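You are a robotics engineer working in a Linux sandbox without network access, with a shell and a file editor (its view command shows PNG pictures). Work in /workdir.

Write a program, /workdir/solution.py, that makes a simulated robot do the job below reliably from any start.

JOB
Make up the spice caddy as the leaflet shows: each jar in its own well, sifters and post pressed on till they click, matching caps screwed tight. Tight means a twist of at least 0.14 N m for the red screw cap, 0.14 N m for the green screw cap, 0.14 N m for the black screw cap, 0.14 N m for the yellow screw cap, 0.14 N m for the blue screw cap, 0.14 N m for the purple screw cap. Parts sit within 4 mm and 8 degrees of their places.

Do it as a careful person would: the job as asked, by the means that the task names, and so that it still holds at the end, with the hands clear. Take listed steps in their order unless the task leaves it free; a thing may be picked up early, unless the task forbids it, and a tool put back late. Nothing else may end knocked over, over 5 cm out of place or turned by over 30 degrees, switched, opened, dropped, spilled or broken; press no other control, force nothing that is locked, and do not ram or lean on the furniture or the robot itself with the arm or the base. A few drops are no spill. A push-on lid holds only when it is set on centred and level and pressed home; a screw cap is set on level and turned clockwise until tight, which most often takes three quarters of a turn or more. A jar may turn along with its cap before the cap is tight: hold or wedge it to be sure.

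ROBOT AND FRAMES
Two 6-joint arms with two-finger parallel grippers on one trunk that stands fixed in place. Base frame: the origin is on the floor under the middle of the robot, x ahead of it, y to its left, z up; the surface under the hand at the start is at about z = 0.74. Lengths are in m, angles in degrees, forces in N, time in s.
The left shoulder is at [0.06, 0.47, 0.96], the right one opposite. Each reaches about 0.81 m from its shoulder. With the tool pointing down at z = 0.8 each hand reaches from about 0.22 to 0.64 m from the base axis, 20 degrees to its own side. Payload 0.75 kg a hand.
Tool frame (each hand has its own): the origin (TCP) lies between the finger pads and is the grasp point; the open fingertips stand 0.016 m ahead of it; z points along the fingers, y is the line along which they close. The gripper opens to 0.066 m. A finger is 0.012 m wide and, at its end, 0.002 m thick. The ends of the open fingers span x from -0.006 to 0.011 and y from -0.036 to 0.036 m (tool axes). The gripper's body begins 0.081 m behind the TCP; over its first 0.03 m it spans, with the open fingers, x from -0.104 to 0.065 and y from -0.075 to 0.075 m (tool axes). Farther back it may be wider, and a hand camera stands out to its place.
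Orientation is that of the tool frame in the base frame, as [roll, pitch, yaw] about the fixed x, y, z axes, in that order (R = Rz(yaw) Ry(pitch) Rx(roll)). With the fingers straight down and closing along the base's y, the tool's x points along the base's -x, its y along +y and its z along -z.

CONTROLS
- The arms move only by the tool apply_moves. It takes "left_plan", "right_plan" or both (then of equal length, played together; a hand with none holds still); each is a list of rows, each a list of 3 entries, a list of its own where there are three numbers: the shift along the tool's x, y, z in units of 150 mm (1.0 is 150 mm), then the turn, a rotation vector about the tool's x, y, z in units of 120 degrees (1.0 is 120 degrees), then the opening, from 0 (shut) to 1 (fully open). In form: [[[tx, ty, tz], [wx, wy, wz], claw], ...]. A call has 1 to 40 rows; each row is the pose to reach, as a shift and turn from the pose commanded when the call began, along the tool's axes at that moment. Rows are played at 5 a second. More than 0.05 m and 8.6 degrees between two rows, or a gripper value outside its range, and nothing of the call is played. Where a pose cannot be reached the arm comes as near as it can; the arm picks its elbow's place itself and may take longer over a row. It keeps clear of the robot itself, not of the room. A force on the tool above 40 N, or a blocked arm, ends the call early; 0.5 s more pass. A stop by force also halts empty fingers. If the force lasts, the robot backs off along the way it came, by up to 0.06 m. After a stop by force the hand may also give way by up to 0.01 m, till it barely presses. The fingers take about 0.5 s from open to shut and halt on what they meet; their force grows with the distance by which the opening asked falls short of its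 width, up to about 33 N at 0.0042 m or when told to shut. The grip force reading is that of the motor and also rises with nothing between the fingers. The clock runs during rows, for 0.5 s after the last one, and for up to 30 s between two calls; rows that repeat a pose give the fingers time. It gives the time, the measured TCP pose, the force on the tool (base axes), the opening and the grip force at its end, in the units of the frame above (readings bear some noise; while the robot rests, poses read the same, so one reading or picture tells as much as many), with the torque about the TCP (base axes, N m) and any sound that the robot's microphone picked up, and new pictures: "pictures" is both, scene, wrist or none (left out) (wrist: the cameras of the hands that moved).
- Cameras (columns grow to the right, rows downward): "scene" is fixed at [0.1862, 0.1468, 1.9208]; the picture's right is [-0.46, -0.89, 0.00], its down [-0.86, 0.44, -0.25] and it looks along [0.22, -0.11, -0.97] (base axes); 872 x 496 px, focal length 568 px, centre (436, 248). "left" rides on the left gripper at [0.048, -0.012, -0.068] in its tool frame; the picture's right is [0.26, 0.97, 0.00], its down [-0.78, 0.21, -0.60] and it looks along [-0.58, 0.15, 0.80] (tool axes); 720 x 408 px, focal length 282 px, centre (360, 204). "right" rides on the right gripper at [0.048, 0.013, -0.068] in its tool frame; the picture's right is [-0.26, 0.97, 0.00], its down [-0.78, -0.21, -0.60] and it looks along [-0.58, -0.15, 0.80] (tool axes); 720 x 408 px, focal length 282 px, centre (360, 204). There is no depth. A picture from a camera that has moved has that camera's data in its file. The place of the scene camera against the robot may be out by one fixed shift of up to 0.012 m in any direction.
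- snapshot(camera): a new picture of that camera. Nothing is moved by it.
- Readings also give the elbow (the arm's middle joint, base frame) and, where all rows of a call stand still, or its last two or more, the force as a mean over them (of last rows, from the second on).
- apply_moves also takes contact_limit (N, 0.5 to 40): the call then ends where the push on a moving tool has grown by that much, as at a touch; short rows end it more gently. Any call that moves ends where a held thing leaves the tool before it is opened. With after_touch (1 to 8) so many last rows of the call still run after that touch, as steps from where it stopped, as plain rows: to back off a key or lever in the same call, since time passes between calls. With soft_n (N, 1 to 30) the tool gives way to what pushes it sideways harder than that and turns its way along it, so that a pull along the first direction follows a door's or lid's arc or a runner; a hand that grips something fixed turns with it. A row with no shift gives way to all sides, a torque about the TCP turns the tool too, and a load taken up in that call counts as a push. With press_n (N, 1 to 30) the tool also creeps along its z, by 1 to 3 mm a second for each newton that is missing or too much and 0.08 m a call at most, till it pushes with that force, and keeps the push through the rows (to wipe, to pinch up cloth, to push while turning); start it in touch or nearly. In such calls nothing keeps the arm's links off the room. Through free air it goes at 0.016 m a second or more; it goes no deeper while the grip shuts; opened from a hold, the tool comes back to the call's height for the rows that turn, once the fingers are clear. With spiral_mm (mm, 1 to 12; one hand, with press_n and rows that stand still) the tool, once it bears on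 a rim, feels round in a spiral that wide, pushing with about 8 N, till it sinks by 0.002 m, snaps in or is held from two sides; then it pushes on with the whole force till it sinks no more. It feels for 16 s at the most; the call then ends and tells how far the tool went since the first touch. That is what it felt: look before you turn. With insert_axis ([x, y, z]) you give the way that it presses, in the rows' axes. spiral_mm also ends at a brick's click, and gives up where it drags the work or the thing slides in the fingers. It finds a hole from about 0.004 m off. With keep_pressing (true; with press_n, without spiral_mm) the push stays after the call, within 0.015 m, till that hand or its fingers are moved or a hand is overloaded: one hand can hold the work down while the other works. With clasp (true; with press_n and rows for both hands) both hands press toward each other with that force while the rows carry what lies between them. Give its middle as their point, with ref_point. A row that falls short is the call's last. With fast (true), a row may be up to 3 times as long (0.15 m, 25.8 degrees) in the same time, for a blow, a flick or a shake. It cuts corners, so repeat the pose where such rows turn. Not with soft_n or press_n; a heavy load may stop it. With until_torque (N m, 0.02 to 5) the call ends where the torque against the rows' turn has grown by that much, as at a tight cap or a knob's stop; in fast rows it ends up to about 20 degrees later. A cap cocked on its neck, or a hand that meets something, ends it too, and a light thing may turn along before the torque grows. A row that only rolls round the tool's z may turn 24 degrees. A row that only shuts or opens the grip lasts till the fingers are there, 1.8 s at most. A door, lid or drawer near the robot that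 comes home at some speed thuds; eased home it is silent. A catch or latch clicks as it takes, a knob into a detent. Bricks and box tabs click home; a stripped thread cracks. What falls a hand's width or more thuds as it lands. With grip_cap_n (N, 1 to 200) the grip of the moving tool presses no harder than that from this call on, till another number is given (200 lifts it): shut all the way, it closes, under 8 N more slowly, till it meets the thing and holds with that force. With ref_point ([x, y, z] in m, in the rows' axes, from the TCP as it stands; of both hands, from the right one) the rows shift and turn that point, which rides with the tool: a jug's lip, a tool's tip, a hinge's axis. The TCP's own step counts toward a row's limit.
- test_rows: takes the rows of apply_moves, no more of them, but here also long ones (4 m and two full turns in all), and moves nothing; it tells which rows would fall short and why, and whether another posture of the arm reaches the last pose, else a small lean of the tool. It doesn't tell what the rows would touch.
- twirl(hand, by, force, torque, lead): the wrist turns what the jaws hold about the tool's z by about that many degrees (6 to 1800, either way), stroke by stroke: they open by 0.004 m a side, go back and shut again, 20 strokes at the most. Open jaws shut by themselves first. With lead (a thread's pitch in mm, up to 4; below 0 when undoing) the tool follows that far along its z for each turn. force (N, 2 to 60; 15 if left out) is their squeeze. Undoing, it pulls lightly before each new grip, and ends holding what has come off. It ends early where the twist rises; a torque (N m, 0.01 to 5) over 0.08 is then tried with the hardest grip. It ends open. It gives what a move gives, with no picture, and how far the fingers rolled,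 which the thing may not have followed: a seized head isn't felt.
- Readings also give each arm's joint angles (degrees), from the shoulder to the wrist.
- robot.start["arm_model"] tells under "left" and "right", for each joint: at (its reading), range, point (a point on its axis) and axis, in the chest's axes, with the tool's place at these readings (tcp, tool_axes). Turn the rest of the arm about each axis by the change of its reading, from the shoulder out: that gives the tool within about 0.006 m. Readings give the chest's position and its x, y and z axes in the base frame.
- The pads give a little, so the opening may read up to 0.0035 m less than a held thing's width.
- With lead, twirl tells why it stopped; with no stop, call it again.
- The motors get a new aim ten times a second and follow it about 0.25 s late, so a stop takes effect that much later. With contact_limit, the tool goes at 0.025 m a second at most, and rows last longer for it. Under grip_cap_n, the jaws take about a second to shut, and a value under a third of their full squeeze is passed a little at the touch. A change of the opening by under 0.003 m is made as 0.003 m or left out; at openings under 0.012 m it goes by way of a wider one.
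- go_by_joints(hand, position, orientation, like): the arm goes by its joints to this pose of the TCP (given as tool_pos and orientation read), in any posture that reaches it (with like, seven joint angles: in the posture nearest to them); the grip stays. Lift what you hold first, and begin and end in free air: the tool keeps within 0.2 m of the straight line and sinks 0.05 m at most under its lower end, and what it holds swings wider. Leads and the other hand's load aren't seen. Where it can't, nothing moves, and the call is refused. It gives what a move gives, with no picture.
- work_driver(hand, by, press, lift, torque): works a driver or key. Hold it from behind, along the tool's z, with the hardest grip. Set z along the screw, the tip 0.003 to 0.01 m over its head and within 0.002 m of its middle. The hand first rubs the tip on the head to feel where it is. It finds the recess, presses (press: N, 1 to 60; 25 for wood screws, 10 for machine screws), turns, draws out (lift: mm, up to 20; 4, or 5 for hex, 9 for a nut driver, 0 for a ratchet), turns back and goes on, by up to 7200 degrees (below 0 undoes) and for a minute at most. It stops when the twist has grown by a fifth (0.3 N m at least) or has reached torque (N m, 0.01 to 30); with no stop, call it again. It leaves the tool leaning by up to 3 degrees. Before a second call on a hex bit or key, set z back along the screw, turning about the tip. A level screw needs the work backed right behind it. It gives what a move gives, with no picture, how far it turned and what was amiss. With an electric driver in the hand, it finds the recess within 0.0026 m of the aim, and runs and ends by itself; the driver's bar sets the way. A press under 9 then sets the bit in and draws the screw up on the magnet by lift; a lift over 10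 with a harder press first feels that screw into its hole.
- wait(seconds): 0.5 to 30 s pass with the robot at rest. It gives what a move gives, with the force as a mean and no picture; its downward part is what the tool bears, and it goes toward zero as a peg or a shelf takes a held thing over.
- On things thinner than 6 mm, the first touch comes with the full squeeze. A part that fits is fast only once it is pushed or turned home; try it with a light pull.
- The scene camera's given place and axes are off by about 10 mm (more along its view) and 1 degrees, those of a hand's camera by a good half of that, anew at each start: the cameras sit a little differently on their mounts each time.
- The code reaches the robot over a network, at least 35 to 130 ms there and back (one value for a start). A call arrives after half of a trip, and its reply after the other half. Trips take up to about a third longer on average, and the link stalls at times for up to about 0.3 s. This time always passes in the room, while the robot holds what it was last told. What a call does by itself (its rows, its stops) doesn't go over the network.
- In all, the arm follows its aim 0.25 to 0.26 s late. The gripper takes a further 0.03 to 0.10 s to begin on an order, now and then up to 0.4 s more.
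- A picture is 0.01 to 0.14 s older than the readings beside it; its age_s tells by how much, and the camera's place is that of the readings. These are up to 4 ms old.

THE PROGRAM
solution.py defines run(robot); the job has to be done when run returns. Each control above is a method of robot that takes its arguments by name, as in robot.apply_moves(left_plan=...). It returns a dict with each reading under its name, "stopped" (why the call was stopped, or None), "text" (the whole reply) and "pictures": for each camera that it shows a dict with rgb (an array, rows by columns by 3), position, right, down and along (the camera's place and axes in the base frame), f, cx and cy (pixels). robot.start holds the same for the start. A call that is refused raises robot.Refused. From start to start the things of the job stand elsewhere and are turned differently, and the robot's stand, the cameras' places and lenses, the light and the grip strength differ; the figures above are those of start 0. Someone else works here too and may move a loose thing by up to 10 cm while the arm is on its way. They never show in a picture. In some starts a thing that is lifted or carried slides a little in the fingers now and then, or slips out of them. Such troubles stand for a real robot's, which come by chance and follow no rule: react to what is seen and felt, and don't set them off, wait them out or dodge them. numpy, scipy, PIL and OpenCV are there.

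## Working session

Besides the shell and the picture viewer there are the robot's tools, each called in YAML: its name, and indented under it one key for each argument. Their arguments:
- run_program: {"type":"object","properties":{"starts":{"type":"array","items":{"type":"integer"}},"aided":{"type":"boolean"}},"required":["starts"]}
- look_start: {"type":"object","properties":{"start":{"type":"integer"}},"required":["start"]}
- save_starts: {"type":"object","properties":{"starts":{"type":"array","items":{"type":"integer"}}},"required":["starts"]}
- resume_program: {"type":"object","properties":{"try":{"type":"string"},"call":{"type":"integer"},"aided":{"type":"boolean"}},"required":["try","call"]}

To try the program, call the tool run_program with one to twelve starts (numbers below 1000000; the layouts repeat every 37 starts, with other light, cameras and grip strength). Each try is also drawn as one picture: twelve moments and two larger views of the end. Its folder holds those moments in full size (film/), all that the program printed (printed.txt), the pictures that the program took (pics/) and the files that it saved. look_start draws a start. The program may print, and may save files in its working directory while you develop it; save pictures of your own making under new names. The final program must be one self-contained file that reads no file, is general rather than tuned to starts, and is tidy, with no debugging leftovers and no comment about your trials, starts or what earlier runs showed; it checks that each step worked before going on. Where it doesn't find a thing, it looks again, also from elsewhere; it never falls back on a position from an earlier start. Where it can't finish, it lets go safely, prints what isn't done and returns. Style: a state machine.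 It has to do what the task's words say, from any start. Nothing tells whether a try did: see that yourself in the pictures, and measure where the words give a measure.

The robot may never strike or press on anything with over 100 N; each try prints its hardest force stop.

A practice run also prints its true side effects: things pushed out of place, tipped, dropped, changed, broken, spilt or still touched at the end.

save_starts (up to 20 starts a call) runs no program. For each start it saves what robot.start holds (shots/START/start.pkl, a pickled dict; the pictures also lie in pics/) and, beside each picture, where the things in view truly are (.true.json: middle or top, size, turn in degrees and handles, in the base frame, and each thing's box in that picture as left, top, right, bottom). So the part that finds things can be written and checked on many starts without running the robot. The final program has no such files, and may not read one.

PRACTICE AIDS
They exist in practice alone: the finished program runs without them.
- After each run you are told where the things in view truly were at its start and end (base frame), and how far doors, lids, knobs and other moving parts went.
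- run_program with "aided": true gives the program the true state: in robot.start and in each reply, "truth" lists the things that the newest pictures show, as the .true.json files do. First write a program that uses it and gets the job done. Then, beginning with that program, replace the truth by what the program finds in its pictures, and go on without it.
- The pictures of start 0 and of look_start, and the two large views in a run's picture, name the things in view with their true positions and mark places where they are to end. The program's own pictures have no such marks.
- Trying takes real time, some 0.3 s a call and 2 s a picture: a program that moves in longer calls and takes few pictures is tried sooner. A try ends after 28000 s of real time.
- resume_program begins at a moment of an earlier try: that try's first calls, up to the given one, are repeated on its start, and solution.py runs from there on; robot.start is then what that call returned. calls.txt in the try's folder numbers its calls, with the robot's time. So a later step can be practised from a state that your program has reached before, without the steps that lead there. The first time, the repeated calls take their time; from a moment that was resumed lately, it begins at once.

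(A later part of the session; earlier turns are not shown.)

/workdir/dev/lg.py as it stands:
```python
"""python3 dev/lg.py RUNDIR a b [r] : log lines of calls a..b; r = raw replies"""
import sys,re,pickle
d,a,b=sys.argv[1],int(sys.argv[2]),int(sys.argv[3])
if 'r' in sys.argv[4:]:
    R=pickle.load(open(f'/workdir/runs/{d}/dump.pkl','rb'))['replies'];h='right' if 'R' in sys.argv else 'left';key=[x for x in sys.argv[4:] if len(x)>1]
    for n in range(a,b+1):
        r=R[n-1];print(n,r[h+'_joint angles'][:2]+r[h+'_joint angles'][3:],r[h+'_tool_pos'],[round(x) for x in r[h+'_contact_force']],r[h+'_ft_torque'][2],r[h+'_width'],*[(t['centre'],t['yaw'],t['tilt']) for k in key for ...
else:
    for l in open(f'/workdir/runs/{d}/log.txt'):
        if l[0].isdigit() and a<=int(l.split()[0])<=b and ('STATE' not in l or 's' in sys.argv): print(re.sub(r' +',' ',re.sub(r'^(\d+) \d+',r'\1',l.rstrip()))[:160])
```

```bash
cd /workdir && python3 dev/lg.py 025_start225 0 400 | cut -c1-200 | head -150
```

```text
3 cal right 5.0 [51. 46. 46. 10. 73. 28.] [-0. 0.2 -0. -1.4 -3. -1.1]
5 cal right 4.5 [54. 51. 40. 9. 59. 44.] [ 0. -0. -0.1 -2.3 -3. 0.5]
7 cal right 3.0 [ 37. 51. 41. 30. 75. 135.] [ 0. -0.2 -0.3 -2.4 -2.2 1. ]
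9 cal right 3.5 [ 47. 40. 60. 11. 52. 132.] [-0. -0.4 -1. -2.9 -2.1 0.7]
11 cal right 4.0 [ 46. 50. 43. 6. 54. 145.] [-0. -0.2 -1. -2.8 -2.4 0.7]
14 cal right 6.0 [ 47. 45. 49. -3. 55. -146.] [-0. -0.1 -1. -2.7 -2.4 0.8]
17 cal right None [ 30. 54. 35. 15. 60. 129.] [-0. -0.1 -1. -2.7 -2.4 0.8]
20 cal right None [ 68. 49. 47. -28. 62. -79.] [-0. -0.1 -1. -2.7 -2.4 0.8]
23 cal right 4.5 [ 55. 52. 35. -4. 75. 109.] [-0. -0.1 -1. -2.6 -2.6 0.7]
25 cal right 2.5 [35. 53. 37. 20. 68. 72.] [-0. 0. -1. -2.6 -2.5 0.7]
48 cal left 3.0 [ -39. 30. 77. -8. 53. -157.] [ 0.3 0.2 0.1 0.3 -1.3 2.1]
51 cal left 5.5 [-39. 33. 72. 12. 47. 131.] [ 0.1 0. -0.1 0.2 -0.9 1.4]
53 cal left 4.5 [-46. 56. 31. 24. 64. 141.] [ 0.4 -0. -0.1 -0.1 -0.9 2. ]
56 cal left 5.5 [-42. 32. 70. -9. 68. -37.] [ 0.4 -0.1 -0.2 -0.2 -0.7 1.9]
59 cal left 5.0 [-30. 47. 42. -0. 81. 159.] [ 0.4 -0.1 -0.1 -0.2 -0.8 1.9]
62 cal left 4.0 [ -47. 50. 44. 9. 52. -106.] [ 0.4 -0.1 -0.1 -0.2 -0.8 1.9]
65 cal left 5.0 [-40. 54. 34. 20. 73. 157.] [ 0.4 -0.2 -0.1 -0.2 -0.8 1.9]
67 cal left 4.5 [-45. 13. 105. 21. 34. 55.] [ 0.4 -0.2 -0.1 -0.2 -0.8 1.9]
88 found onion jar p5.0/7.5 o0.83/181 w5 [0.479 0.5579 0.8031] t1.2 err[5 2 1] tt0 #-1
88 found salt jar p9.0/9.0 o0.85/358 w8 [0.4232 0.3609 0.8024] t0.5 err[6 2 0] tt0 #-1
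88 found mustard jar p4.9/5.0 o0.85/441 w10 [0.5146 0.4977 0.8029] t0.2 err[5 3 1] tt0 #-1
88 found pepper jar p3.5/4.0 o0.82/325 w7 [0.3579 0.4278 0.802 ] t0.7 err[6 1 0] tt0 #-1
88 found thyme jar p8.5/8.5 o0.83/432 w10 [0.5247 0.2883 0.7927] t0.5 err[7 2 1] tt0 #-1
88 found paprika jar p1.0/1.0 o0.69/157 w4 [0.3805 0.6261 0.7627] t90.1 err[5 1 1] tt90 #-1
88 found onion sifter p9.0/9.0 o0.86/549 w15 [ 0.5801 -0.1363 0.7556] t0.4 err[10 3 0] tt0 #-1
88 found salt sifter p6.0/6.0 o0.76/276 w8 [ 0.3433 -0.2651 0.7552] t0.7 err[11 1 -1] tt0 #-1
88 found mustard sifter p6.0/6.0 o0.80/318 w9 [ 0.4235 -0.2454 0.7553] t0.3 err[12 2 -1] tt0 #-1
88 found pepper sifter p8.0/8.0 o0.84/451 w13 [ 0.5607 -0.2076 0.7554] t0.7 err[11 2 -1] tt0 #-1
88 found thyme sifter p4.0/4.0 o0.83/273 w6 [ 0.3634 -0.4017 0.7459] t0.4 err[12 0 0] tt0 #-1
88 found paprika sifter p6.0/6.0 o0.73/386 w8 [ 0.478 -0.4322 0.744 ] t0.5 err[127 -30 -2] tt0 #-1
88 found onion cap p8.4/8.5 o0.84/536 w11 [ 0.3202 -0.0648 0.7526] t1.7 #-1
88 found salt cap p11.0/11.5 o0.88/819 w19 [ 0.4516 -0.0918 0.753 ] t1.2 #-1
88 found mustard cap p5.9/6.0 o0.87/555 w11 [ 0.5075 -0.317 0.7629] t1.5 err[12 2 0] tt0 #-1
88 found pepper cap p2.5/2.5 o0.81/447 w10 [ 0.6449 -0.3742 0.7528] t1.2 err[12 3 0] tt0 #-1
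88 found thyme cap p5.0/5.0 o0.89/493 w12 [0.3357 0.0282 0.7525] t1.7 err[9 1 0] tt0 #-1
88 found paprika cap p4.5/4.5 o0.85/651 w12 [ 0.6714 -0.3042 0.7527] t1.0 err[11 3 0] tt0 #-1
88 room [0.251 0.695] 2 [0.68 0.092]
88 found post p0.0/0.0 o0.69/772 w5 [0.5575 0.5549 0.7622] t95.4 #-1
88 berth [0.451 0.185] thyme jar
88 plans thyme jar [(3.5, 'left', 0, False)]
92 update thyme jar p1.0/1.0 o0.72/67 w2 [0.5249 0.2879 0.7917] t1.0 err[7 2 0] tt0 #0 moved [ 1.2 0.4 -0.3]
102 creep 42.8/2.1 22.2/2.5 11.1/1.7 4.9/0.7 1.7/3.3 1.5/3.2 -0.5/2.7 -0.7/1.5 -0.6/1.1 [ 0. -0. 1.]
103 grip 0.0429
105 hold thyme jar p1.0/1.0 o0.75/37 w1 [0.5249 0.2884 0.8122] t1.5 err[ 7 2 -2] tt0 #1 slid [-0. 2.4 0.1 -0.1 0.3 -0. ] 0.0429
107 hold thyme jar p1.0/1.0 o0.85/35 w1 [0.5499 0.3991 0.8256] t1.7 err[6 2 1] tt2 #4 slid [ 1.3 -0.8 0.2 0.4 0.2 -1.5] 0.0429
109 creep 6.5/1.8 0.9/1.9 [-4. 1. -0.]
114 update thyme jar p0.0/0.0 o0.67/19 w1 [0.5479 0.4002 0.8034] t0.3 err[4 1 1] tt0 #5 moved [-0.7 0. 1.4]
114 berth [0.451 0.185]
114 plans caddy [(0.2, 'left', 0, True)]
118 update caddy p6.0/6.0 o0.00/0 w2 [0.5381 0.0855 0.7589] t0.1 err[8 2 1] tt0 #6 moved [0.1 0. 0.3]
126 creep 33.1/0.6 12.1/1.7 6.5/1.4 3.9/1.1 -0.1/1.6 -1.5/1.7 -1.6/1.3 [-7. 6. 2.]
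127 grip 0.0343
137 update caddy p7.0/7.0 o0.00/0 w2 [0.4518 0.1811 0.7585] t0.2 err[7 1 0] tt0 #7 moved [2.3 0.3 0.1]
137 plans onion jar [(0.4, 'left', 0, True)]
141 update onion jar p0.0/0.0 o0.62/37 w1 [0.4782 0.5575 0.8025] t0.5 err[4 1 1] tt0 #8 moved [0.6 1. 0.5]
147 creep 43.0/0.8 24.5/1.6 12.2/1.0 4.2/0.5 0.5/0.6 [-0. -1. 2.]
148 grip 0.0429
150 hold onion jar p1.0/1.0 o0.78/36 w1 [0.4783 0.5566 0.825 ] t1.2 err[4 2 0] tt0 #10 slid [-0.1 1.6 -1.5 -0.7 0.4 -0.6] 0.0429
150 route margin 0.0022 True 86 [0.017 0.044] [[0.48, 0.56, 0.84], [0.4, 0.21, 0.91]]
150 route margin 0.0024 True 34 [0.017 0.044] [[0.48, 0.56, 0.84], [0.4, 0.21, 0.91]]
155 update caddy p3.0/3.0 o0.00/0 w2 [0.4514 0.1812 0.7589] t0.5 err[6 1 1] tt0 #11 moved [-0.5 0.2 0.5]
157 update caddy p4.0/4.0 o0.00/0 w3 [0.4515 0.1812 0.7592] t0.4 err[7 1 1] tt0 #12 moved [0.2 0.1 0.3]
159 update caddy p6.5/6.5 o0.00/0 w4 [0.4515 0.181 0.7588] t0.2 err[7 1 0] tt0 #13 moved [-0. -0.3 -0.4]
161 hold onion jar p1.0/1.0 o0.76/36 w1 [0.4969 0.098 0.8484] t0.9 err[8 2 0] tt1 #14 slid [ 0.3 -0.5 1. -0.1 -0.1 0.3] 0.0429
168 creep 10.8/4.2 8.6/2.1 3.7/0.8 -1.6/2.6 -2.4/2.2 -3.8/1.7 -4.0/0.9 [-3. 2. -2.]
169 creep 0.2/1.0 [-8. 7. -2.]
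178 creep 19.3/1.4 15.6/1.5 6.5/0.6 2.5/0.5 1.7/1.2 1.5/1.2 1.4/1.2 1.3/1.1 1.2/1.2 [ 4. -4. 10.]
186 update onion jar p1.0/1.0 o0.63/66 w1 [0.4997 0.103 0.8013] t1.1 err[ 9 2 -1] tt0 #16 moved [ 2.3 2.3 -1.1]
189 update onion jar p2.0/2.0 o0.69/113 w2 [0.4989 0.1021 0.8023] t0.8 err[8 1 0] tt0 #17 moved [-1. -2. 1.]
189 check onion jar aside 0.7 high 0.3 tilt 0.8 False
189 plans salt jar [(0.3, 'left', 0, True)]
193 update salt jar p1.0/1.0 o0.72/66 w2 [0.4234 0.36 0.8011] t0.5 err[ 6 1 -1] tt0 #18 moved [ 1.5 -0.3 -0.9]
200 creep 40.8/0.9 21.2/0.3 9.4/0.4 4.3/1.7 3.3/0.9 0.9/0.4 [-0. -0. 3.]
201 grip 0.0429
203 hold salt jar p1.0/1.0 o0.76/37 w1 [0.4217 0.3611 0.8229] t1.8 err[ 7 1 -2] tt0 #19 slid [-0.7 1.5 -0.4 -1.2 0.1 0.3] 0.0429
207 update caddy p3.0/4.0 o0.00/0 w2 [0.4517 0.1812 0.7589] t0.3 err[7 1 1] tt0 #21 moved [0.3 0.2 0.1]
209 update caddy p3.5/4.5 o0.00/0 w3 [0.4517 0.1813 0.7589] t0.4 err[7 1 1] tt0 #22 moved [-0. 0. -0.]
211 update caddy p5.0/6.0 o0.00/0 w4 [0.4517 0.1814 0.759 ] t0.3 err[7 1 1] tt0 #23 moved [-0. 0.2 0.1]
213 hold salt jar p1.0/1.0 o0.70/37 w1 [0.499 0.1821 0.8461] t0.7 err[ 7 1 -2] tt2 #24 slid [-0.5 0.3 -0.4 -0.1 0. -0. ] 0.0429
215 creep 6.8/0.5 1.9/0.6 [ 1. -0. 1.]
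217 creep 4.9/0.7 0.6/1.4 [-3. 3. -0.]
221 creep 20.2/0.5 12.8/0.7 4.2/0.5 0.5/0.3 [-3. 3. 0.]
229 update salt jar p0.0/0.0 o0.61/55 w2 [0.4928 0.1851 0.8015] t7.8 err[ 3 6 -1] tt0 #26 moved [-10.8 7.7 -0.4]
229 check salt jar aside 12.8 high -0.8 tilt 7.8 False
229 plans salt jar [(1.0, 'left', 0, True)]
233 update salt jar p1.0/1.0 o0.59/66 w1 [0.4953 0.1802 0.8003] t3.7 err[ 5 1 -2] tt0 #27 moved [ 4.9 -8.4 -1.6]
235 update salt jar p1.0/1.0 o0.43/42 w1 [0.4969 0.1817 0.7997] t2.1 err[ 7 3 -2] tt0 #28 moved [ 3.7 2.2 -0.7]
237 update salt jar p2.0/2.0 o0.68/83 w2 [0.4966 0.1811 0.8017] t0.7 err[7 2 0] tt0 #29 moved [ 1.3 -2.1 2. ]
245 creep 46.3/1.4 28.0/1.6 14.6/1.2 5.6/0.6 0.7/1.3 0.7/0.8 [ 1. -1. 2.]
246 grip 0.0429
248 hold salt jar p1.0/1.0 o0.74/36 w1 [0.4974 0.1809 0.8214] t1.5 err[7 1 0] tt1 #30 slid [ 0.2 1.2 -0.7 -0.4 0.4 0.2] 0.0429
252 update caddy p0.0/1.5 o0.00/0 w0 [0.4517 0.1814 0.759 ] t0.3 err[51 4 1] tt0 #33 moved [0. 0. 0.]
254 update caddy p0.0/2.5 o0.00/0 w0 [0.4517 0.1814 0.759 ] t0.3 err[51 4 1] tt0 #35 moved [0. 0. 0.]
256 update caddy p0.0/2.5 o0.00/0 w0 [0.4517 0.1814 0.759 ] t0.3 err[51 4 1] tt0 #37 moved [0. 0. 0.]
260 update caddy p0.0/1.5 o0.00/0 w0 [0.4517 0.1814 0.759 ] t0.3 err[51 4 1] tt0 #39 moved [0. 0. 0.]
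262 update caddy p0.0/2.0 o0.00/0 w0 [0.4517 0.1814 0.759 ] t0.3 err[51 4 1] tt0 #41 moved [0. 0. 0.]
265 update caddy p0.0/3.5 o0.00/0 w0 [0.4517 0.1814 0.759 ] t0.3 err[51 4 1] tt0 #43 moved [0. 0. 0.]
265 TROUBLE salt jar the caddy is not where it was
268 hold salt jar p1.0/1.0 o0.68/36 w1 [0.5937 0.1718 0.8874] t29.7 err[7 2 0] tt29 #44 slid [ 0. -0.3 0.8 0.1 -0.2 0.1] 0.0429
270 hold salt jar p1.0/1.0 o0.81/37 w1 [0.452 0.3779 0.8313] t0.3 err[6 1 0] tt1 #49 slid [-0.2 0.2 -0. -0.1 -0. 0. ] 0.0429
275 creep 12.7/2.1 5.3/2.7 1.4/1.7 1.0/1.4 0.9/1.9 [ 2. -0. 10.]
280 update salt jar p0.0/0.0 o0.56/20 w1 [0.4516 0.3806 0.804 ] t0.4 err[4 2 2] tt0 #51 moved [-1.3 0.9 2. ]
280 plans mustard jar [(0.2, 'left', 0, True)]
284 update mustard jar p0.8/1.0 o0.80/67 w2 [0.5152 0.4967 0.8021] t1.4 err[5 2 0] tt0 #52 moved [ 2.5 -0.3 0.1]
289 creep 41.4/1.7 19.6/1.5 9.7/1.3 1.0/1.2 [-3. 0. 2.]
290 grip 0.0429
292 hold mustard jar p1.0/1.0 o0.88/37 w1 [0.5124 0.4966 0.8233] t1.0 err[5 2 0] tt0 #53 slid [ 0.7 1.3 0.2 -1.6 0.3 -0. ] 0.0429
296 update caddy p0.0/1.0 o0.00/0 w0 [0.4517 0.1814 0.759 ] t0.3 err[51 4 1] tt0 #56 moved [0. 0. 0.]
298 update caddy p0.0/2.5 o0.00/0 w0 [0.4517 0.1814 0.759 ] t0.3 err[51 4 1] tt0 #58 moved [0. 0. 0.]
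300 update caddy p0.0/3.0 o0.00/0 w0 [0.4517 0.1814 0.759 ] t0.3 err[51 4 1] tt0 #60 moved [0. 0. 0.]
304 update caddy p0.0/1.0 o0.00/0 w0 [0.4517 0.1814 0.759 ] t0.3 err[51 4 1] tt0 #62 moved [0. 0. 0.]
306 update caddy p0.0/1.0 o0.00/0 w0 [0.4517 0.1814 0.759 ] t0.3 err[51 4 1] tt0 #64 moved [0. 0. 0.]
308 update caddy p0.0/3.0 o0.00/0 w0 [0.4517 0.1814 0.759 ] t0.3 err[51 4 1] tt0 #66 moved [0. 0. 0.]
308 TROUBLE mustard jar the caddy is not where it was
311 hold mustard jar p1.0/1.0 o0.76/37 w1 [0.4723 0.2554 0.897 ] t26.5 err[6 1 0] tt26 #67 slid [-0.1 0.2 -0.2 0. 0. -0.1] 0.0429
315 update caddy p0.0/3.0 o0.00/0 w0 [0.4517 0.1814 0.759 ] t0.3 err[51 4 1] tt0 #70 moved [0. 0. 0.]
318 update caddy p0.0/5.0 o0.00/0 w0 [0.4517 0.1814 0.759 ] t0.3 err[51 4 1] tt0 #72 moved [0. 0. 0.]
320 update caddy p0.0/5.5 o0.00/0 w0 [0.4517 0.1814 0.759 ] t0.3 err[51 4 1] tt0 #74 moved [0. 0. 0.]
324 update caddy p0.0/4.0 o0.00/0 w0 [0.4517 0.1814 0.759 ] t0.3 err[51 4 1] tt0 #76 moved [0. 0. 0.]
326 update caddy p0.0/4.0 o0.00/0 w0 [0.4517 0.1814 0.759 ] t0.3 err[51 4 1] tt0 #78 moved [0. 0. 0.]
328 update caddy p0.0/5.0 o0.00/0 w0 [0.4517 0.1814 0.759 ] t0.3 err[51 4 1] tt0 #80 moved [0. 0. 0.]
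328 TROUBLE mustard jar the caddy is not where it was
331 hold mustard jar p1.0/1.0 o0.82/37 w1 [0.4693 0.2464 0.8854] t3.4 err[6 1 0] tt2 #81 slid [-0.3 0.2 -0. -0.1 0. -0.6] 0.0429
333 hold mustard jar p1.0/1.0 o0.88/37 w1 [0.4493 0.4952 0.8229] t1.2 err[5 1 0] tt1 #83 slid [ 0.3 -0.3 0.5 -0.1 -0.1 0.1] 0.0429
336 creep 8.8/3.3 2.4/2.0 1.0/1.6 [ 2. -0. 8.]
341 update mustard jar p0.0/0.0 o0.67/19 w1 [0.4524 0.5 0.8023] t0.2 err[4 1 0] tt0 #85 moved [-0.2 0.7 0.3]
341 plans salt jar [(0.5, 'left', 0, True)]
345 update salt jar p1.0/1.0 o0.72/66 w2 [0.4541 0.38 0.802 ] t1.8 err[6 1 0] tt0 #86 moved [ 3.8 -1.2 -1.9]
352 creep 50.9/0.9 32.4/1.4 17.3/1.0 7.2/0.4 2.8/0.3 -0.4/0.8 [ 2. -0. 1.]
353 grip 0.0429
355 hold salt jar p1.0/1.0 o0.78/36 w1 [0.4521 0.3808 0.8259] t1.0 err[5 2 0] tt0 #87 slid [ 0.9 2.7 -0.8 0.1 0.4 -0.8] 0.0429
359 update caddy p0.0/3.0 o0.00/0 w0 [0.4517 0.1814 0.759 ] t0.3 err[51 4 1] tt0 #90 moved [0. 0. 0.]
361 update caddy p0.0/3.0 o0.00/0 w0 [0.4517 0.1814 0.759 ] t0.3 err[51 4 1] tt0 #92 moved [0. 0. 0.]
363 update caddy p0.0/5.5 o0.00/0 w0 [0.4517 0.1814 0.759 ] t0.3 err[51 4 1] tt0 #94 moved [0. 0. 0.]
367 update caddy p0.0/1.5 o0.00/0 w0 [0.4517 0.1814 0.759 ] t0.3 err[51 4 1] tt0 #96 moved [0. 0. 0.]
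369 update caddy p0.0/2.5 o0.00/0 w0 [0.4517 0.1814 0.759 ] t0.3 err[51 4 1] tt0 #98 moved [0. 0. 0.]
371 update caddy p0.0/3.5 o0.00/0 w0 [0.4517 0.1814 0.759 ] t0.3 err[51 4 1] tt0 #100 moved [0. 0. 0.]
371 TROUBLE salt jar the caddy is not where it was
388 !! None stopped in row 1 (left hand): the force on the tool passed its limit at 52 N (the readings are from after the stop); the commanded pose is now the m
388 TROUBLE salt jar stopped in row 1 (left hand): the force on the tool passed its limit at 52 N (the readings are from after the stop); the commanded pose is 
391 hold salt jar p0.0/0.0 o0.05/37 w0 [0.2917 0.2095 0.7811] t5.3 #103 slid [-0.1 3. 3.5 -0.5 -0.4 -0.2] 0.0429
391 TROUBLE salt jar the salt jar is not to be seen in the hand
394 hold salt jar p0.0/0.0 o0.09/36 w0 [0.2926 0.2139 0.8081] t1.1 #110 slid [ 0.2 -1.3 3.9 -1.8 -0.5 2.5] 0.0429
394 TROUBLE salt jar the salt jar is not to be seen in the hand
```

```bash
cd /workdir && cat src/c_fit.py
```

```text
# ---------------------------------------------------------------- what the parts look like

# Type size of each spice's name, in mm.
TYPE_SIZE = {"caddy": dict(zip(SPICES, (13.17, 13.12, 9.85, 11.92, 13.46, 10.9))),
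             "jar": dict(zip(SPICES, (8.95, 11.48, 5.94, 7.1, 8.35, 6.53))),
             "cap": dict(zip(SPICES, (9.25, 11.22, 6.27, 7.61, 8.78, 7.0)))}
LABEL_HEIGHT, LABEL_HALF, LABEL_OUT, CADDY_LABEL_ROW = 0.058, (0.0175, 0.012), 0.0224, 0.083
PROFILES = {"sifter": ((0, .0186), (.001, .0189), (.0108, .0189), (SIFTER_TOP, .0181)),
            "cap": ((0, .0226), (.001, .023), (.024, .023), (CAP_TOP, .0227)),
            "post": POST_PROFILE,
            "neck": ((JAR_BODY, .019), (.0955, .019), (.096, .0165), (JAR_TOP, .0165))}
HEIGHTS = {"caddy": CADDY_TOP, "jar": JAR_TOP, "sifter": SIFTER_TOP, "cap": CAP_TOP, "post": POST_TOP}


def print_at(origin, across, down, pitch):
    """The map from a stencil's (x, y, 1) to points of a part."""
    return np.c_[np.r_[across, 0] * pitch, np.r_[down, 0] * pitch, np.r_[origin, 1]]


@lru_cache(None)
def prints_of(kind, name):
    """The words on a part and their places; a part without a name is known by its outline alone."""
    flat = (1, 0, 0), (0, -1, 0)
    if kind == "caddy":
        return [(spice, print_at((well[0], np.sign(well[1]) * CADDY_LABEL_ROW, CADDY_TOP), *flat,
                                 TYPE_SIZE[kind][spice] / 2e4)) for spice, well in WELLS.items()]
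    if not name:
        return []
    if kind == "jar":
        front = print_at((0, -LABEL_OUT, LABEL_HEIGHT), (1, 0, 0), -UP, TYPE_SIZE[kind][name] / 2e4)
        return [(name, frame(turn(2, k * np.pi / 2)) @ front) for k in range(4)]
    if kind == "cap":
        return [(name, print_at(UP * (CAP_TOP + 0.0007), *flat, TYPE_SIZE[kind][name] / 2e4))]
    return [(DOTS, print_at(UP * (SIFTER_TOP + 0.0005), *flat, 0.001))]


def label_outline(eye):
    """Points and tangents along the borders of those of a jar's labels that face the eye."""
    along = np.linspace(-0.8, 0.8, 7)
    spots = np.r_[grid(along, (-1, 1)), grid((-1, 1), along[::2])] * LABEL_HALF
    points = np.c_[spots[:, 0], np.full(len(spots), -LABEL_OUT), spots[:, 1] + LABEL_HEIGHT]
    tangents = np.eye(3)[[0] * 14 + [2] * 8]
    faces = turn(2, np.arange(4) * np.pi / 2)
    faces = faces[(unit(eye - faces @ (0, -LABEL_OUT, LABEL_HEIGHT)) * faces[:, :, 1]).sum(1) < -0.25]
    return [(v @ faces.transpose(0, 2, 1)).reshape(-1, 3) for v in (points, tangents)]


def turned_outline(profile, eye):
    """Points and tangents of the visible contour of a part that is round about its z."""
    (z, r), domed = np.array(profile).T, profile is POST_PROFILE
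    bearing, distance = np.arctan2(eye[1], eye[0]), np.hypot(eye[0], eye[1]) + 1e-9
    run = np.r_[0, np.cumsum(np.hypot(np.diff(z), np.diff(r)))]
    heights = np.interp(np.arange(0.002, run[-1] - 0.001, 0.004), run, z)
    radii, slopes = np.interp(heights, z, r), (np.diff(r) / np.diff(z))[np.searchsorted(z, heights) - 1]
    grazing = (radii + slopes * (eye[2] - heights)) / distance
    side = abs(grazing) < 0.98
    points, tangents = [], []
    for sign in (1, -1):
        out = turn(2, bearing + sign * np.arccos(grazing[side]))[:, :, 0]
        points.append(out * radii[side, None] + UP * heights[side, None])
        tangents.append(out * slopes[side, None] + UP)
    around = turn(2, np.arange(32) * np.pi / 16)
    rings = np.zeros((32, len(z)), bool)
    rings[:, 0], rings[:, -1] = True, not domed
    facing = (around[:, :2, 0] @ eye[:2])[:, None] > r[1:] + np.diff(r) / np.diff(z) * (eye[2] - z[1:])
    rings[:, 1:-1] = np.diff(facing, axis=1) & domed
    rings[:, 1] |= domed and distance < 0.4 * eye[2]
    at, k = rings.nonzero()
    points.append(around[at, :, 0] * r[k, None] + UP * z[k, None])
    tangents.append(around[at, :, 1])
    points, tangents = np.concatenate(points), np.concatenate(tangents)
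    rays = points[:, None] + unit(eye - points)[:, None] * np.geomspace(0.002, 0.16, 24)[:, None]
    inside = norm(rays[..., :2], axis=2) < np.interp(rays[..., 2], z, r, 0, 0) - 0.0001
    return points[~inside.any(1)], tangents[~inside.any(1)]


def outline_of(kind, eye):
    """Points and tangents of those edges of a part that show clearly from the eye."""
    points, tangents = turned_outline(PROFILES["neck" if kind == "jar" else kind], eye)
    beyond = unit(points[:, :2]) @ unit(eye[:2]) < 0.3
    if kind == "jar":
        return [np.r_[a, b[beyond & (points[:, 2] > 0.09)]] for a, b in zip(label_outline(eye), (points, tangents))]
    clear = beyond | (points[:, 2] < SIFTER_TOP) | (kind != "sifter")
    return points[clear], tangents[clear]


@lru_cache(None)
def hull_of(kind):
    """Points spread over a part's surface."""
    if kind == "caddy":
        points = grid(np.linspace(-1, 1, 17), np.linspace(-1, 1, 13), (0.15, 1))
        return points[abs(points[:, :2]).max(1) == 1] * np.r_[CADDY_HALF, CADDY_TOP]
    if kind == "leaflet":
        return grid((0,), (-1.05, 1.05), (0, 2)) * (0, *LEAFLET_HALF[::-1]) @ turn(1, LEAFLET_LEAN).T
    if kind == "jar":
        body = grid((-1, 0, 1), (-1, 0, 1), np.linspace(0, 1, 4)) * (JAR_HALF, JAR_HALF, JAR_BODY)
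        return np.r_[body, hull_of("neck")]
    z, r = np.array(PROFILES[kind]).T
    heights = np.linspace(z[0], z[-1], 2 + int((z[-1] - z[0]) / 0.012))
    around = turn(2, np.arange(12) * np.pi / 6)[:, :, 0]
    return np.concatenate([around * np.interp(h, z, r) + UP * h for h in heights])


def centre_of(kind, pose):
    return carry(pose, UP * HEIGHTS[kind] / 2)


def floor_of(kind, pose):
    """The height of a part's lowest point above the table."""
    return carry(pose, hull_of(kind))[..., 2].min(-1) - TABLE


# ---------------------------------------------------------------- views and pose fitting

FINGER_SECTIONS = ((0.016, -0.004, 0.008, 0.003), (0.0, -0.012, 0.012, 0.010),
                   (-0.02, -0.02, 0.02, 0.02), (-0.04, -0.026, 0.024, 0.03),
                   (-0.055, -0.03, 0.027, 0.034), (-0.08, -0.03, 0.027, 0.036))
EDGE_WEIGHT, GLOSS_WITHIN, GLOSS_GAIN = 0.35, 0.098, 0.3
LINEAR = np.float32((np.arange(256) / 255) ** 2.2)


class View:
    """A hand camera's picture, with the arm's readings at the time."""

    def __init__(self, arm, picture):
        self.arm, self.read, self.width = arm, arm.read, arm.width
        self.rgb = np.ascontiguousarray(picture["rgb"], np.uint8)
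        self.lens = np.array([[picture["f"], 0, picture["cx"] - 0.5],
                              [0, picture["f"], picture["cy"] - 0.5], [0, 0, 1]])
        self.grey = LINEAR[self.rgb] @ np.float32([0.3, 0.45, 0.25])
        self.words = self.dots = None
        self.place()

    def place(self):
        """Works out where the camera was, and which pixels the fingers leave free."""
        self.tool = self.arm.tool_at(self.read)
        self.camera = self.tool @ self.arm.mount
        self.free = np.zeros(self.grey.shape, np.uint8)
        self.free[2:-2, 2:-2] = 1
        for sign in (1, -1):
            self.mask([(x, sign * (self.width / 2 + y), z) for z, *xs, thick in FINGER_SECTIONS
                       for x in xs for y in (0, 1.3 * thick)])

    def mask(self, points):
        """Leaves out what is hidden behind the hull of points that ride with the tool."""
        cv2.fillConvexPoly(self.free, cv2.convexHull(np.int32(self.project(inv(self.arm.mount), points))), 0)

    def project(self, in_camera, points):
        points = carry(in_camera, points)
        return points[..., :2] / np.maximum(points[..., 2:], 0.004) * self.lens[0, 0] + self.lens[:2, 2]

    def rays(self, pixels):
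        return np.c_[pixels, np.ones(len(pixels))] @ (self.camera[:3, :3] @ inv(self.lens)).T

    def shows(self, pixels):
        x, y = np.int32(np.clip(pixels, 0, np.array(self.free.shape[::-1]) - 1)).T
        return self.free[y, x] > 0


class Evidence:
    """Demands on a part's pose from one view: each point is to project onto a line."""

    def __init__(self, view, pose):
        self.view, self.in_camera, self.rows = view, inv(view.camera) @ pose, np.zeros((0, 8))
        self.prints = self.prints_due = self.edges = self.edges_due = 0

    def add(self, points, normals, pixels, weight, turned=False):
        """Points of a turned contour stay where they are when the part spins."""
        each = np.ones(len(points))
        rows = np.c_[points, normals, (normals * pixels).sum(1), weight * each, turned * each]
        self.rows = np.r_[self.rows, rows]

    @property
    def telling(self):
        return self.prints > 0.3 or self.edges > max(12, 0.5 * self.edges_due)

    def of_prints(self):
        self.rows = self.rows[self.rows[:, 6] > EDGE_WEIGHT]
        return self

    def linearised(self, in_camera):
        """Weighted misses, and their change with a twist of the part in the camera's frame."""
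        points, normals, lines, weights, turned = np.split(self.rows, (3, 5, 6, 7), axis=1)
        points = np.where(turned, points @ turn(2, yaw_of(inv(self.in_camera) @ in_camera)), points)
        misses = (normals * self.view.project(in_camera, points)).sum(1) - lines[:, 0]
        p = carry(in_camera, points)
        scale = self.view.lens[0, 0] / np.maximum(p[:, 2:], 0.004)
        pull = np.c_[normals, -(normals * p[:, :2]).sum(1) / p[:, 2]] * scale
        weights = weights / np.hypot(0.25, 0.00015 * scale)
        return misses * weights[:, 0], np.c_[np.cross(p, pull), pull] * weights


def match_print(found, name, layout, reach):
    """Looks for a print within reach (px) of its place, if it faces the camera and is large enough."""
    plane = found.in_camera[:3] @ layout
    if plane[2, 2] < 0.03 or unit(np.cross(plane[:, 0], plane[:, 1])) @ unit(plane[:, 2]) < 0.2:
        return
    homography = found.view.lens @ plane
    ends = mapped(homography, [(0, 0), (1, 0), (0, 1)])
    stretch = norm(inv((ends[1:] - ends[0]).T), axis=1)
    if stretch[0] < (1.6 if name == DOTS else 4) and stretch[1] < (1.6 if name == DOTS else 5):
        margin = np.int32(np.clip(stretch * reach, 3, 40))
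        (match_dots if name == DOTS else match_word)(found, name, layout, homography, margin)


def match_word(found, name, layout, homography, margin):
    """Measures where each half of a word is, as it is seen or else with its shading evened out."""
    view, half = found.view, stencil(name)[1]
    part = half - (half[0] // 2, 0)
    spots = [s for s in (part - half, half - part)
             if view.shows(mapped(homography, s + grid((-.9, 0, .9), (-.9, .9)) * part)).all()]
    if not spots:
        return
    found.prints_due += len(spots) / 2
    model = as_seen(name, homography)
    pairs = [(cut_out(view.grey, homography @ slide(*spot), part + margin), cut_out(model, slide(*half + spot), part))
             for spot in spots]
    maps = [cv2.matchTemplate(window, piece, cv2.TM_CCOEFF_NORMED) for window, piece in pairs]
    for k, (window, piece) in enumerate(pairs):
        if maps[k].max() < 0.8:
            evened = window / ground_of(window, name), piece - ground_of(piece, name)
            maps[k] = max(maps[k], cv2.matchTemplate(*evened, cv2.TM_CCOEFF_NORMED), key=np.max)
    score, common = peak_of(sum(cv2.dilate(m, None) + m for m in maps) / (2 * len(maps)))
    corner = np.maximum(np.int32(np.round(common)) - 3, 0)
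    for spot, scores in zip(spots, maps):
        best, at = peak_of(scores[corner[1]:corner[1] + 7, corner[0]:corner[0] + 7])
        if min(score, best) > 0.62:
            pixel = mapped(homography, spot + corner + at - margin)
            found.add([(layout @ np.r_[spot, 1])[:3]] * 2, np.eye(2), np.array([pixel] * 2), 1.0)
            found.prints += min(1.0, (best - 0.55) / 0.3) / 2


def match_dots(found, name, layout, homography, margin):
    """Measures where each of the sifter's holes is, however it is spun."""
    view, margin = found.view, margin.max()
    if not view.shows(mapped(homography, DOT_SPOTS * 1.25)).all():
        return
    found.prints_due += 1
    tries = []
    for spin in turn(2, DOT_SPINS):
        window = dark_spots(cut_out(view.grey, homography @ spin, stencil(name)[1] + margin))
        model = dark_spots(as_seen(name, homography @ spin))
        score, at = peak_of(cv2.matchTemplate(window, model, cv2.TM_CCOEFF_NORMED))
        tries.append((score, mapped(spin, DOT_SPOTS + at - margin)))
    score, spots = max(tries, key=by_cost)
    if score < 0.6:
        return
    cells = grid(np.arange(-6, 7), np.arange(-6, 7)) / 2
    for _ in range(3):
        patches = cv2.remap(view.grey, np.float32(mapped(homography, spots[:, None] + cells)), None, cv2.INTER_LINEAR)
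        dark = np.maximum(0, 0.9 * np.percentile(patches, 70, 1)[:, None] - patches) * (norm(cells, axis=1) < 2.95)
        spots = spots + dark @ cells / (dark.sum(1)[:, None] + 1e-9)
    spin = turn(2, np.angle(np.vdot(DOT_SPOTS @ (1, 1j), spots @ (1, 1j))))
    points = np.c_[DOT_SPOTS, np.ones(9)] @ (layout[:3] @ spin).T
    found.add(np.repeat(points, 2, 0), np.tile(np.eye(2), (9, 1)), np.repeat(mapped(homography, spots), 2, 0), 1.5)
    found.prints += min(1.0, (score - 0.5) / 0.3)


def colour_steps(colour):
    """How sharply the colour changes along each search line; hue counts more than shade."""
    change = (colour[:, 4:] - colour[:, :-4]) / (colour.mean(1, keepdims=True) + 0.02)
    return norm(change - 0.5 * change.mean(2, keepdims=True), axis=2)


def redness_steps(colour):
    """How sharply each search line leaves the post's red wood, going outward."""
    redness = cv2.GaussianBlur(np.log((colour[..., 0] + 0.002) / (colour[..., 1] + 0.002)), (7, 1), 1.3)
    wood = np.clip((redness - np.percentile(redness, 75) + 0.3) / 0.2, 0, 1)
    drop = np.maximum(redness[:, :-4] - redness[:, 4:], 0) * np.pad(wood, ((0, 0), (2, 0)), "edge")[:, :-6]
    return 0.25 * np.log1p(drop / 0.1)


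def match_edges(found, kind, reach):
    view, in_camera = found.view, found.in_camera
    points, tangents = outline_of(kind, inv(in_camera)[:3, 3])
    pixels = view.project(in_camera, points)
    along = unit(view.project(in_camera, points + 1e-4 * tangents) - pixels)
    outward = pixels - view.project(in_camera, UP * np.clip(points, 0.012, HEIGHTS[kind] - 0.012))
    normals = along[:, ::-1] * (1, -1)
    normals[(normals * outward).sum(1) < 0] *= -1
    seen = view.shows(pixels + 4 * normals) & view.shows(pixels - 4 * normals)
    if not seen.any():
        return
    points, pixels, along, normals = points[seen], pixels[seen], along[seen], normals[seen]
    steps = np.arange(-reach - 2, reach + 2.1, 0.5)
    line = pixels[:, None] + normals[:, None] * steps[:, None]
    colour = sum(LINEAR[cv2.remap(view.rgb, np.float32(line + along[:, None] * aside), None,
                                  cv2.INTER_LINEAR, borderMode=cv2.BORDER_REPLICATE)]
                 for aside in (-1.5, -0.5, 0.5, 1.5)) / 4
    strength, steps = colour_steps(colour), steps[2:-2]
    if kind == "post":
        glossy = carry(in_camera, points)[:, 2:] < GLOSS_WITHIN
        strength = np.where(glossy, GLOSS_GAIN * np.log1p(strength / 0.3),
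                            redness_steps(colour) + 0.1 * np.log1p(strength / 0.1))
    peaks = (strength[:, 1:-1] >= strength[:, 2:]) & (strength[:, 1:-1] > strength[:, :-2])
    best = 1 + (peaks * strength[:, 1:-1] * np.exp(-0.5 * (steps[1:-1] / reach) ** 2)).argmax(1)
    before, top, after = (strength[np.arange(len(best)), best + k] for k in (-1, 0, 1))
    good = peaks.any(1) & (top > 0.09)
    offsets = steps[best] + 0.25 * (before - after) / np.minimum(before + after - 2 * top, -1e-6)
    found.add(points[good], normals[good], (pixels + normals * offsets[:, None])[good], EDGE_WEIGHT,
              kind != "jar" or points[good, 2] > JAR_BODY)
    close = abs(offsets) < max(1.2, 0.0006 * view.lens[0, 0] / max(centre_of(kind, in_camera)[2], 0.05))
    found.edges += (np.minimum(1, top / 0.2) * good * close).sum()
    found.edges_due += len(good)


def evidence_of(view, kind, name, pose, reach):
    """Looks for a part's prints and outline within reach (mm) of where the pose puts them."""
    found = Evidence(view, pose)
    if kind != "caddy" and not view.shows(view.project(found.in_camera, hull_of(kind))).any():
        return found
    depth = max(centre_of(kind, found.in_camera)[2], 0.12 if kind == "caddy" else 0.07)
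    pixels = max(2, round(reach * 0.001 * view.lens[0, 0] / depth))
    for word, layout in prints_of(kind, name):
        match_print(found, word, layout, pixels)
    if kind == "post" or (kind != "caddy" and reach <= 4 and (found.prints or not found.prints_due)):
        match_edges(found, kind, pixels)
    return found


def adjoint(pose):
    rotation = pose[:3, :3]
    return np.block([[rotation, np.zeros((3, 3))], [np.cross(pose[:3, 3], rotation.T).T, rotation]])


# How far a pose may be from its prior: three turns (rad) and three shifts (m).
LOOSE = np.array([0.15, 0.15, 0.3, 0.02, 0.02, 0.02])
FLAT = np.array([1e-4, 1e-4, 0.3, 0.02, 0.02, 1e-5])
RESTING = np.array([0.02, 0.02, 0.2, 0.01, 0.01, 0.0015])
HELD = np.array([0.02, 0.15, 0.06, 0.004, 0.001, 0.004])


def solve_pose(evidence, pose, prior, axes, spread, slack=1.0):
    """The pose that suits the evidence and lies within spread of the prior in the frame axes."""
    evidence = [e for e in evidence if len(e.rows)]
    for _ in range(3):
        lhs = np.diag(spread ** -2.0)
        rhs = -lhs @ to_twist(inv(axes) @ pose @ inv(prior) @ axes)
        for e in evidence:
            misses, slopes = e.linearised(inv(e.view.camera) @ pose)
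            slopes = slopes @ adjoint(inv(e.view.camera) @ axes)
            trusted = slopes.T / (1 + (misses / (1.5 * slack)) ** 2)
            lhs, rhs = lhs + trusted @ slopes, rhs - trusted @ misses
        pose = axes @ from_twist(np.linalg.solve(lhs, rhs)) @ inv(axes) @ pose
    return pose


class Fit:
    """A part's pose, refined against some views, and how well they bear it out."""

    def __init__(self, views, kind, name, prior, reaches=(5, 3, 2), spread=LOOSE, axes=None):
        if axes is None:
            axes = frame(origin=centre_of(kind, prior))
        self.kind, self.name, self.pose = kind, name, prior
        for reach in reaches:
            self.evidence = [evidence_of(v, kind, name, self.pose, reach) for v in views]
            self.pose = solve_pose(self.evidence, self.pose, prior, axes, spread, reach / 2)
        self.prints, self.prints_due, self.edges, self.edges_due = np.sum(
            [(0, 0, 0, 0)] + [(e.prints, e.prints_due, e.edges, e.edges_due) for e in self.evidence], 0)
        self.witnesses, self.moved = sum(e.telling for e in self.evidence), norm((self.pose - prior)[:3, 3])
        self.outline = self.edges / (self.edges_due + 5)
        self.support = self.prints + (self.edges - 0.3 * self.edges_due) / 20


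def best_fit(views, part, priors, reach, spread, axes=None):
    """The fit from that one of several priors which the views bear out best."""
    fits = [Fit(views, part.kind, part.name, prior, (reach, min(reach, 4), 2, 2), spread, axes) for prior in priors]
    return max(fits, key=by_support)


def calibrate(arms, poses, sightings):
    """Adjusts the arms' errors and the parts' poses together; the first pose is the caddy's.

    sightings holds pairs of an index into poses and the evidence of one view.
    """
    size = len(ERROR_SPREAD)
    first = {arm: size * i for i, arm in enumerate(arms)}
    spread = np.r_[np.tile(ERROR_SPREAD, len(arms)), FLAT * 10, np.tile(LOOSE, len(poses) - 1)]
    for slack in (30, 8, 3, 1.5, 1.5):
        lhs, rhs, cameras = np.diag(spread ** -2.0), np.zeros(len(spread)), {}
        rhs[:size * len(arms)] = np.concatenate([-arm.errors / ERROR_SPREAD ** 2 for arm in arms])
        for index, e in sightings:
            arm = e.view.arm
            if e.view not in cameras:
                camera = arm.camera_at(e.view.read, arm.errors)
                cameras[e.view] = camera, np.transpose(
                    [to_twist(inv(arm.camera_at(e.view.read, arm.errors + step)) @ camera) * 1e5
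                     for step in np.eye(size) * 1e-5])
            camera, by_errors = cameras[e.view]
            misses, slopes = e.linearised(inv(camera) @ poses[index])
            slopes = slopes @ np.c_[by_errors, adjoint(inv(camera) @ frame(origin=poses[index][:3, 3]))]
            trusted = slopes.T / (1 + (misses / slack) ** 2)
            at = np.r_[first[arm] + np.arange(size), size * len(arms) + 6 * index + np.arange(6)]
            lhs[np.ix_(at, at)] += trusted @ slopes
            rhs[at] -= trusted @ misses
        step = np.linalg.solve(lhs, rhs)
        for arm in arms:
            arm.errors = arm.errors + step[first[arm]:first[arm] + size]
        poses = [frame(from_rotvec(v[:3]) @ pose[:3, :3], pose[:3, 3] + v[3:])
                 for pose, v in zip(poses, step[size * len(arms):].reshape(-1, 6))]
    return poses
```

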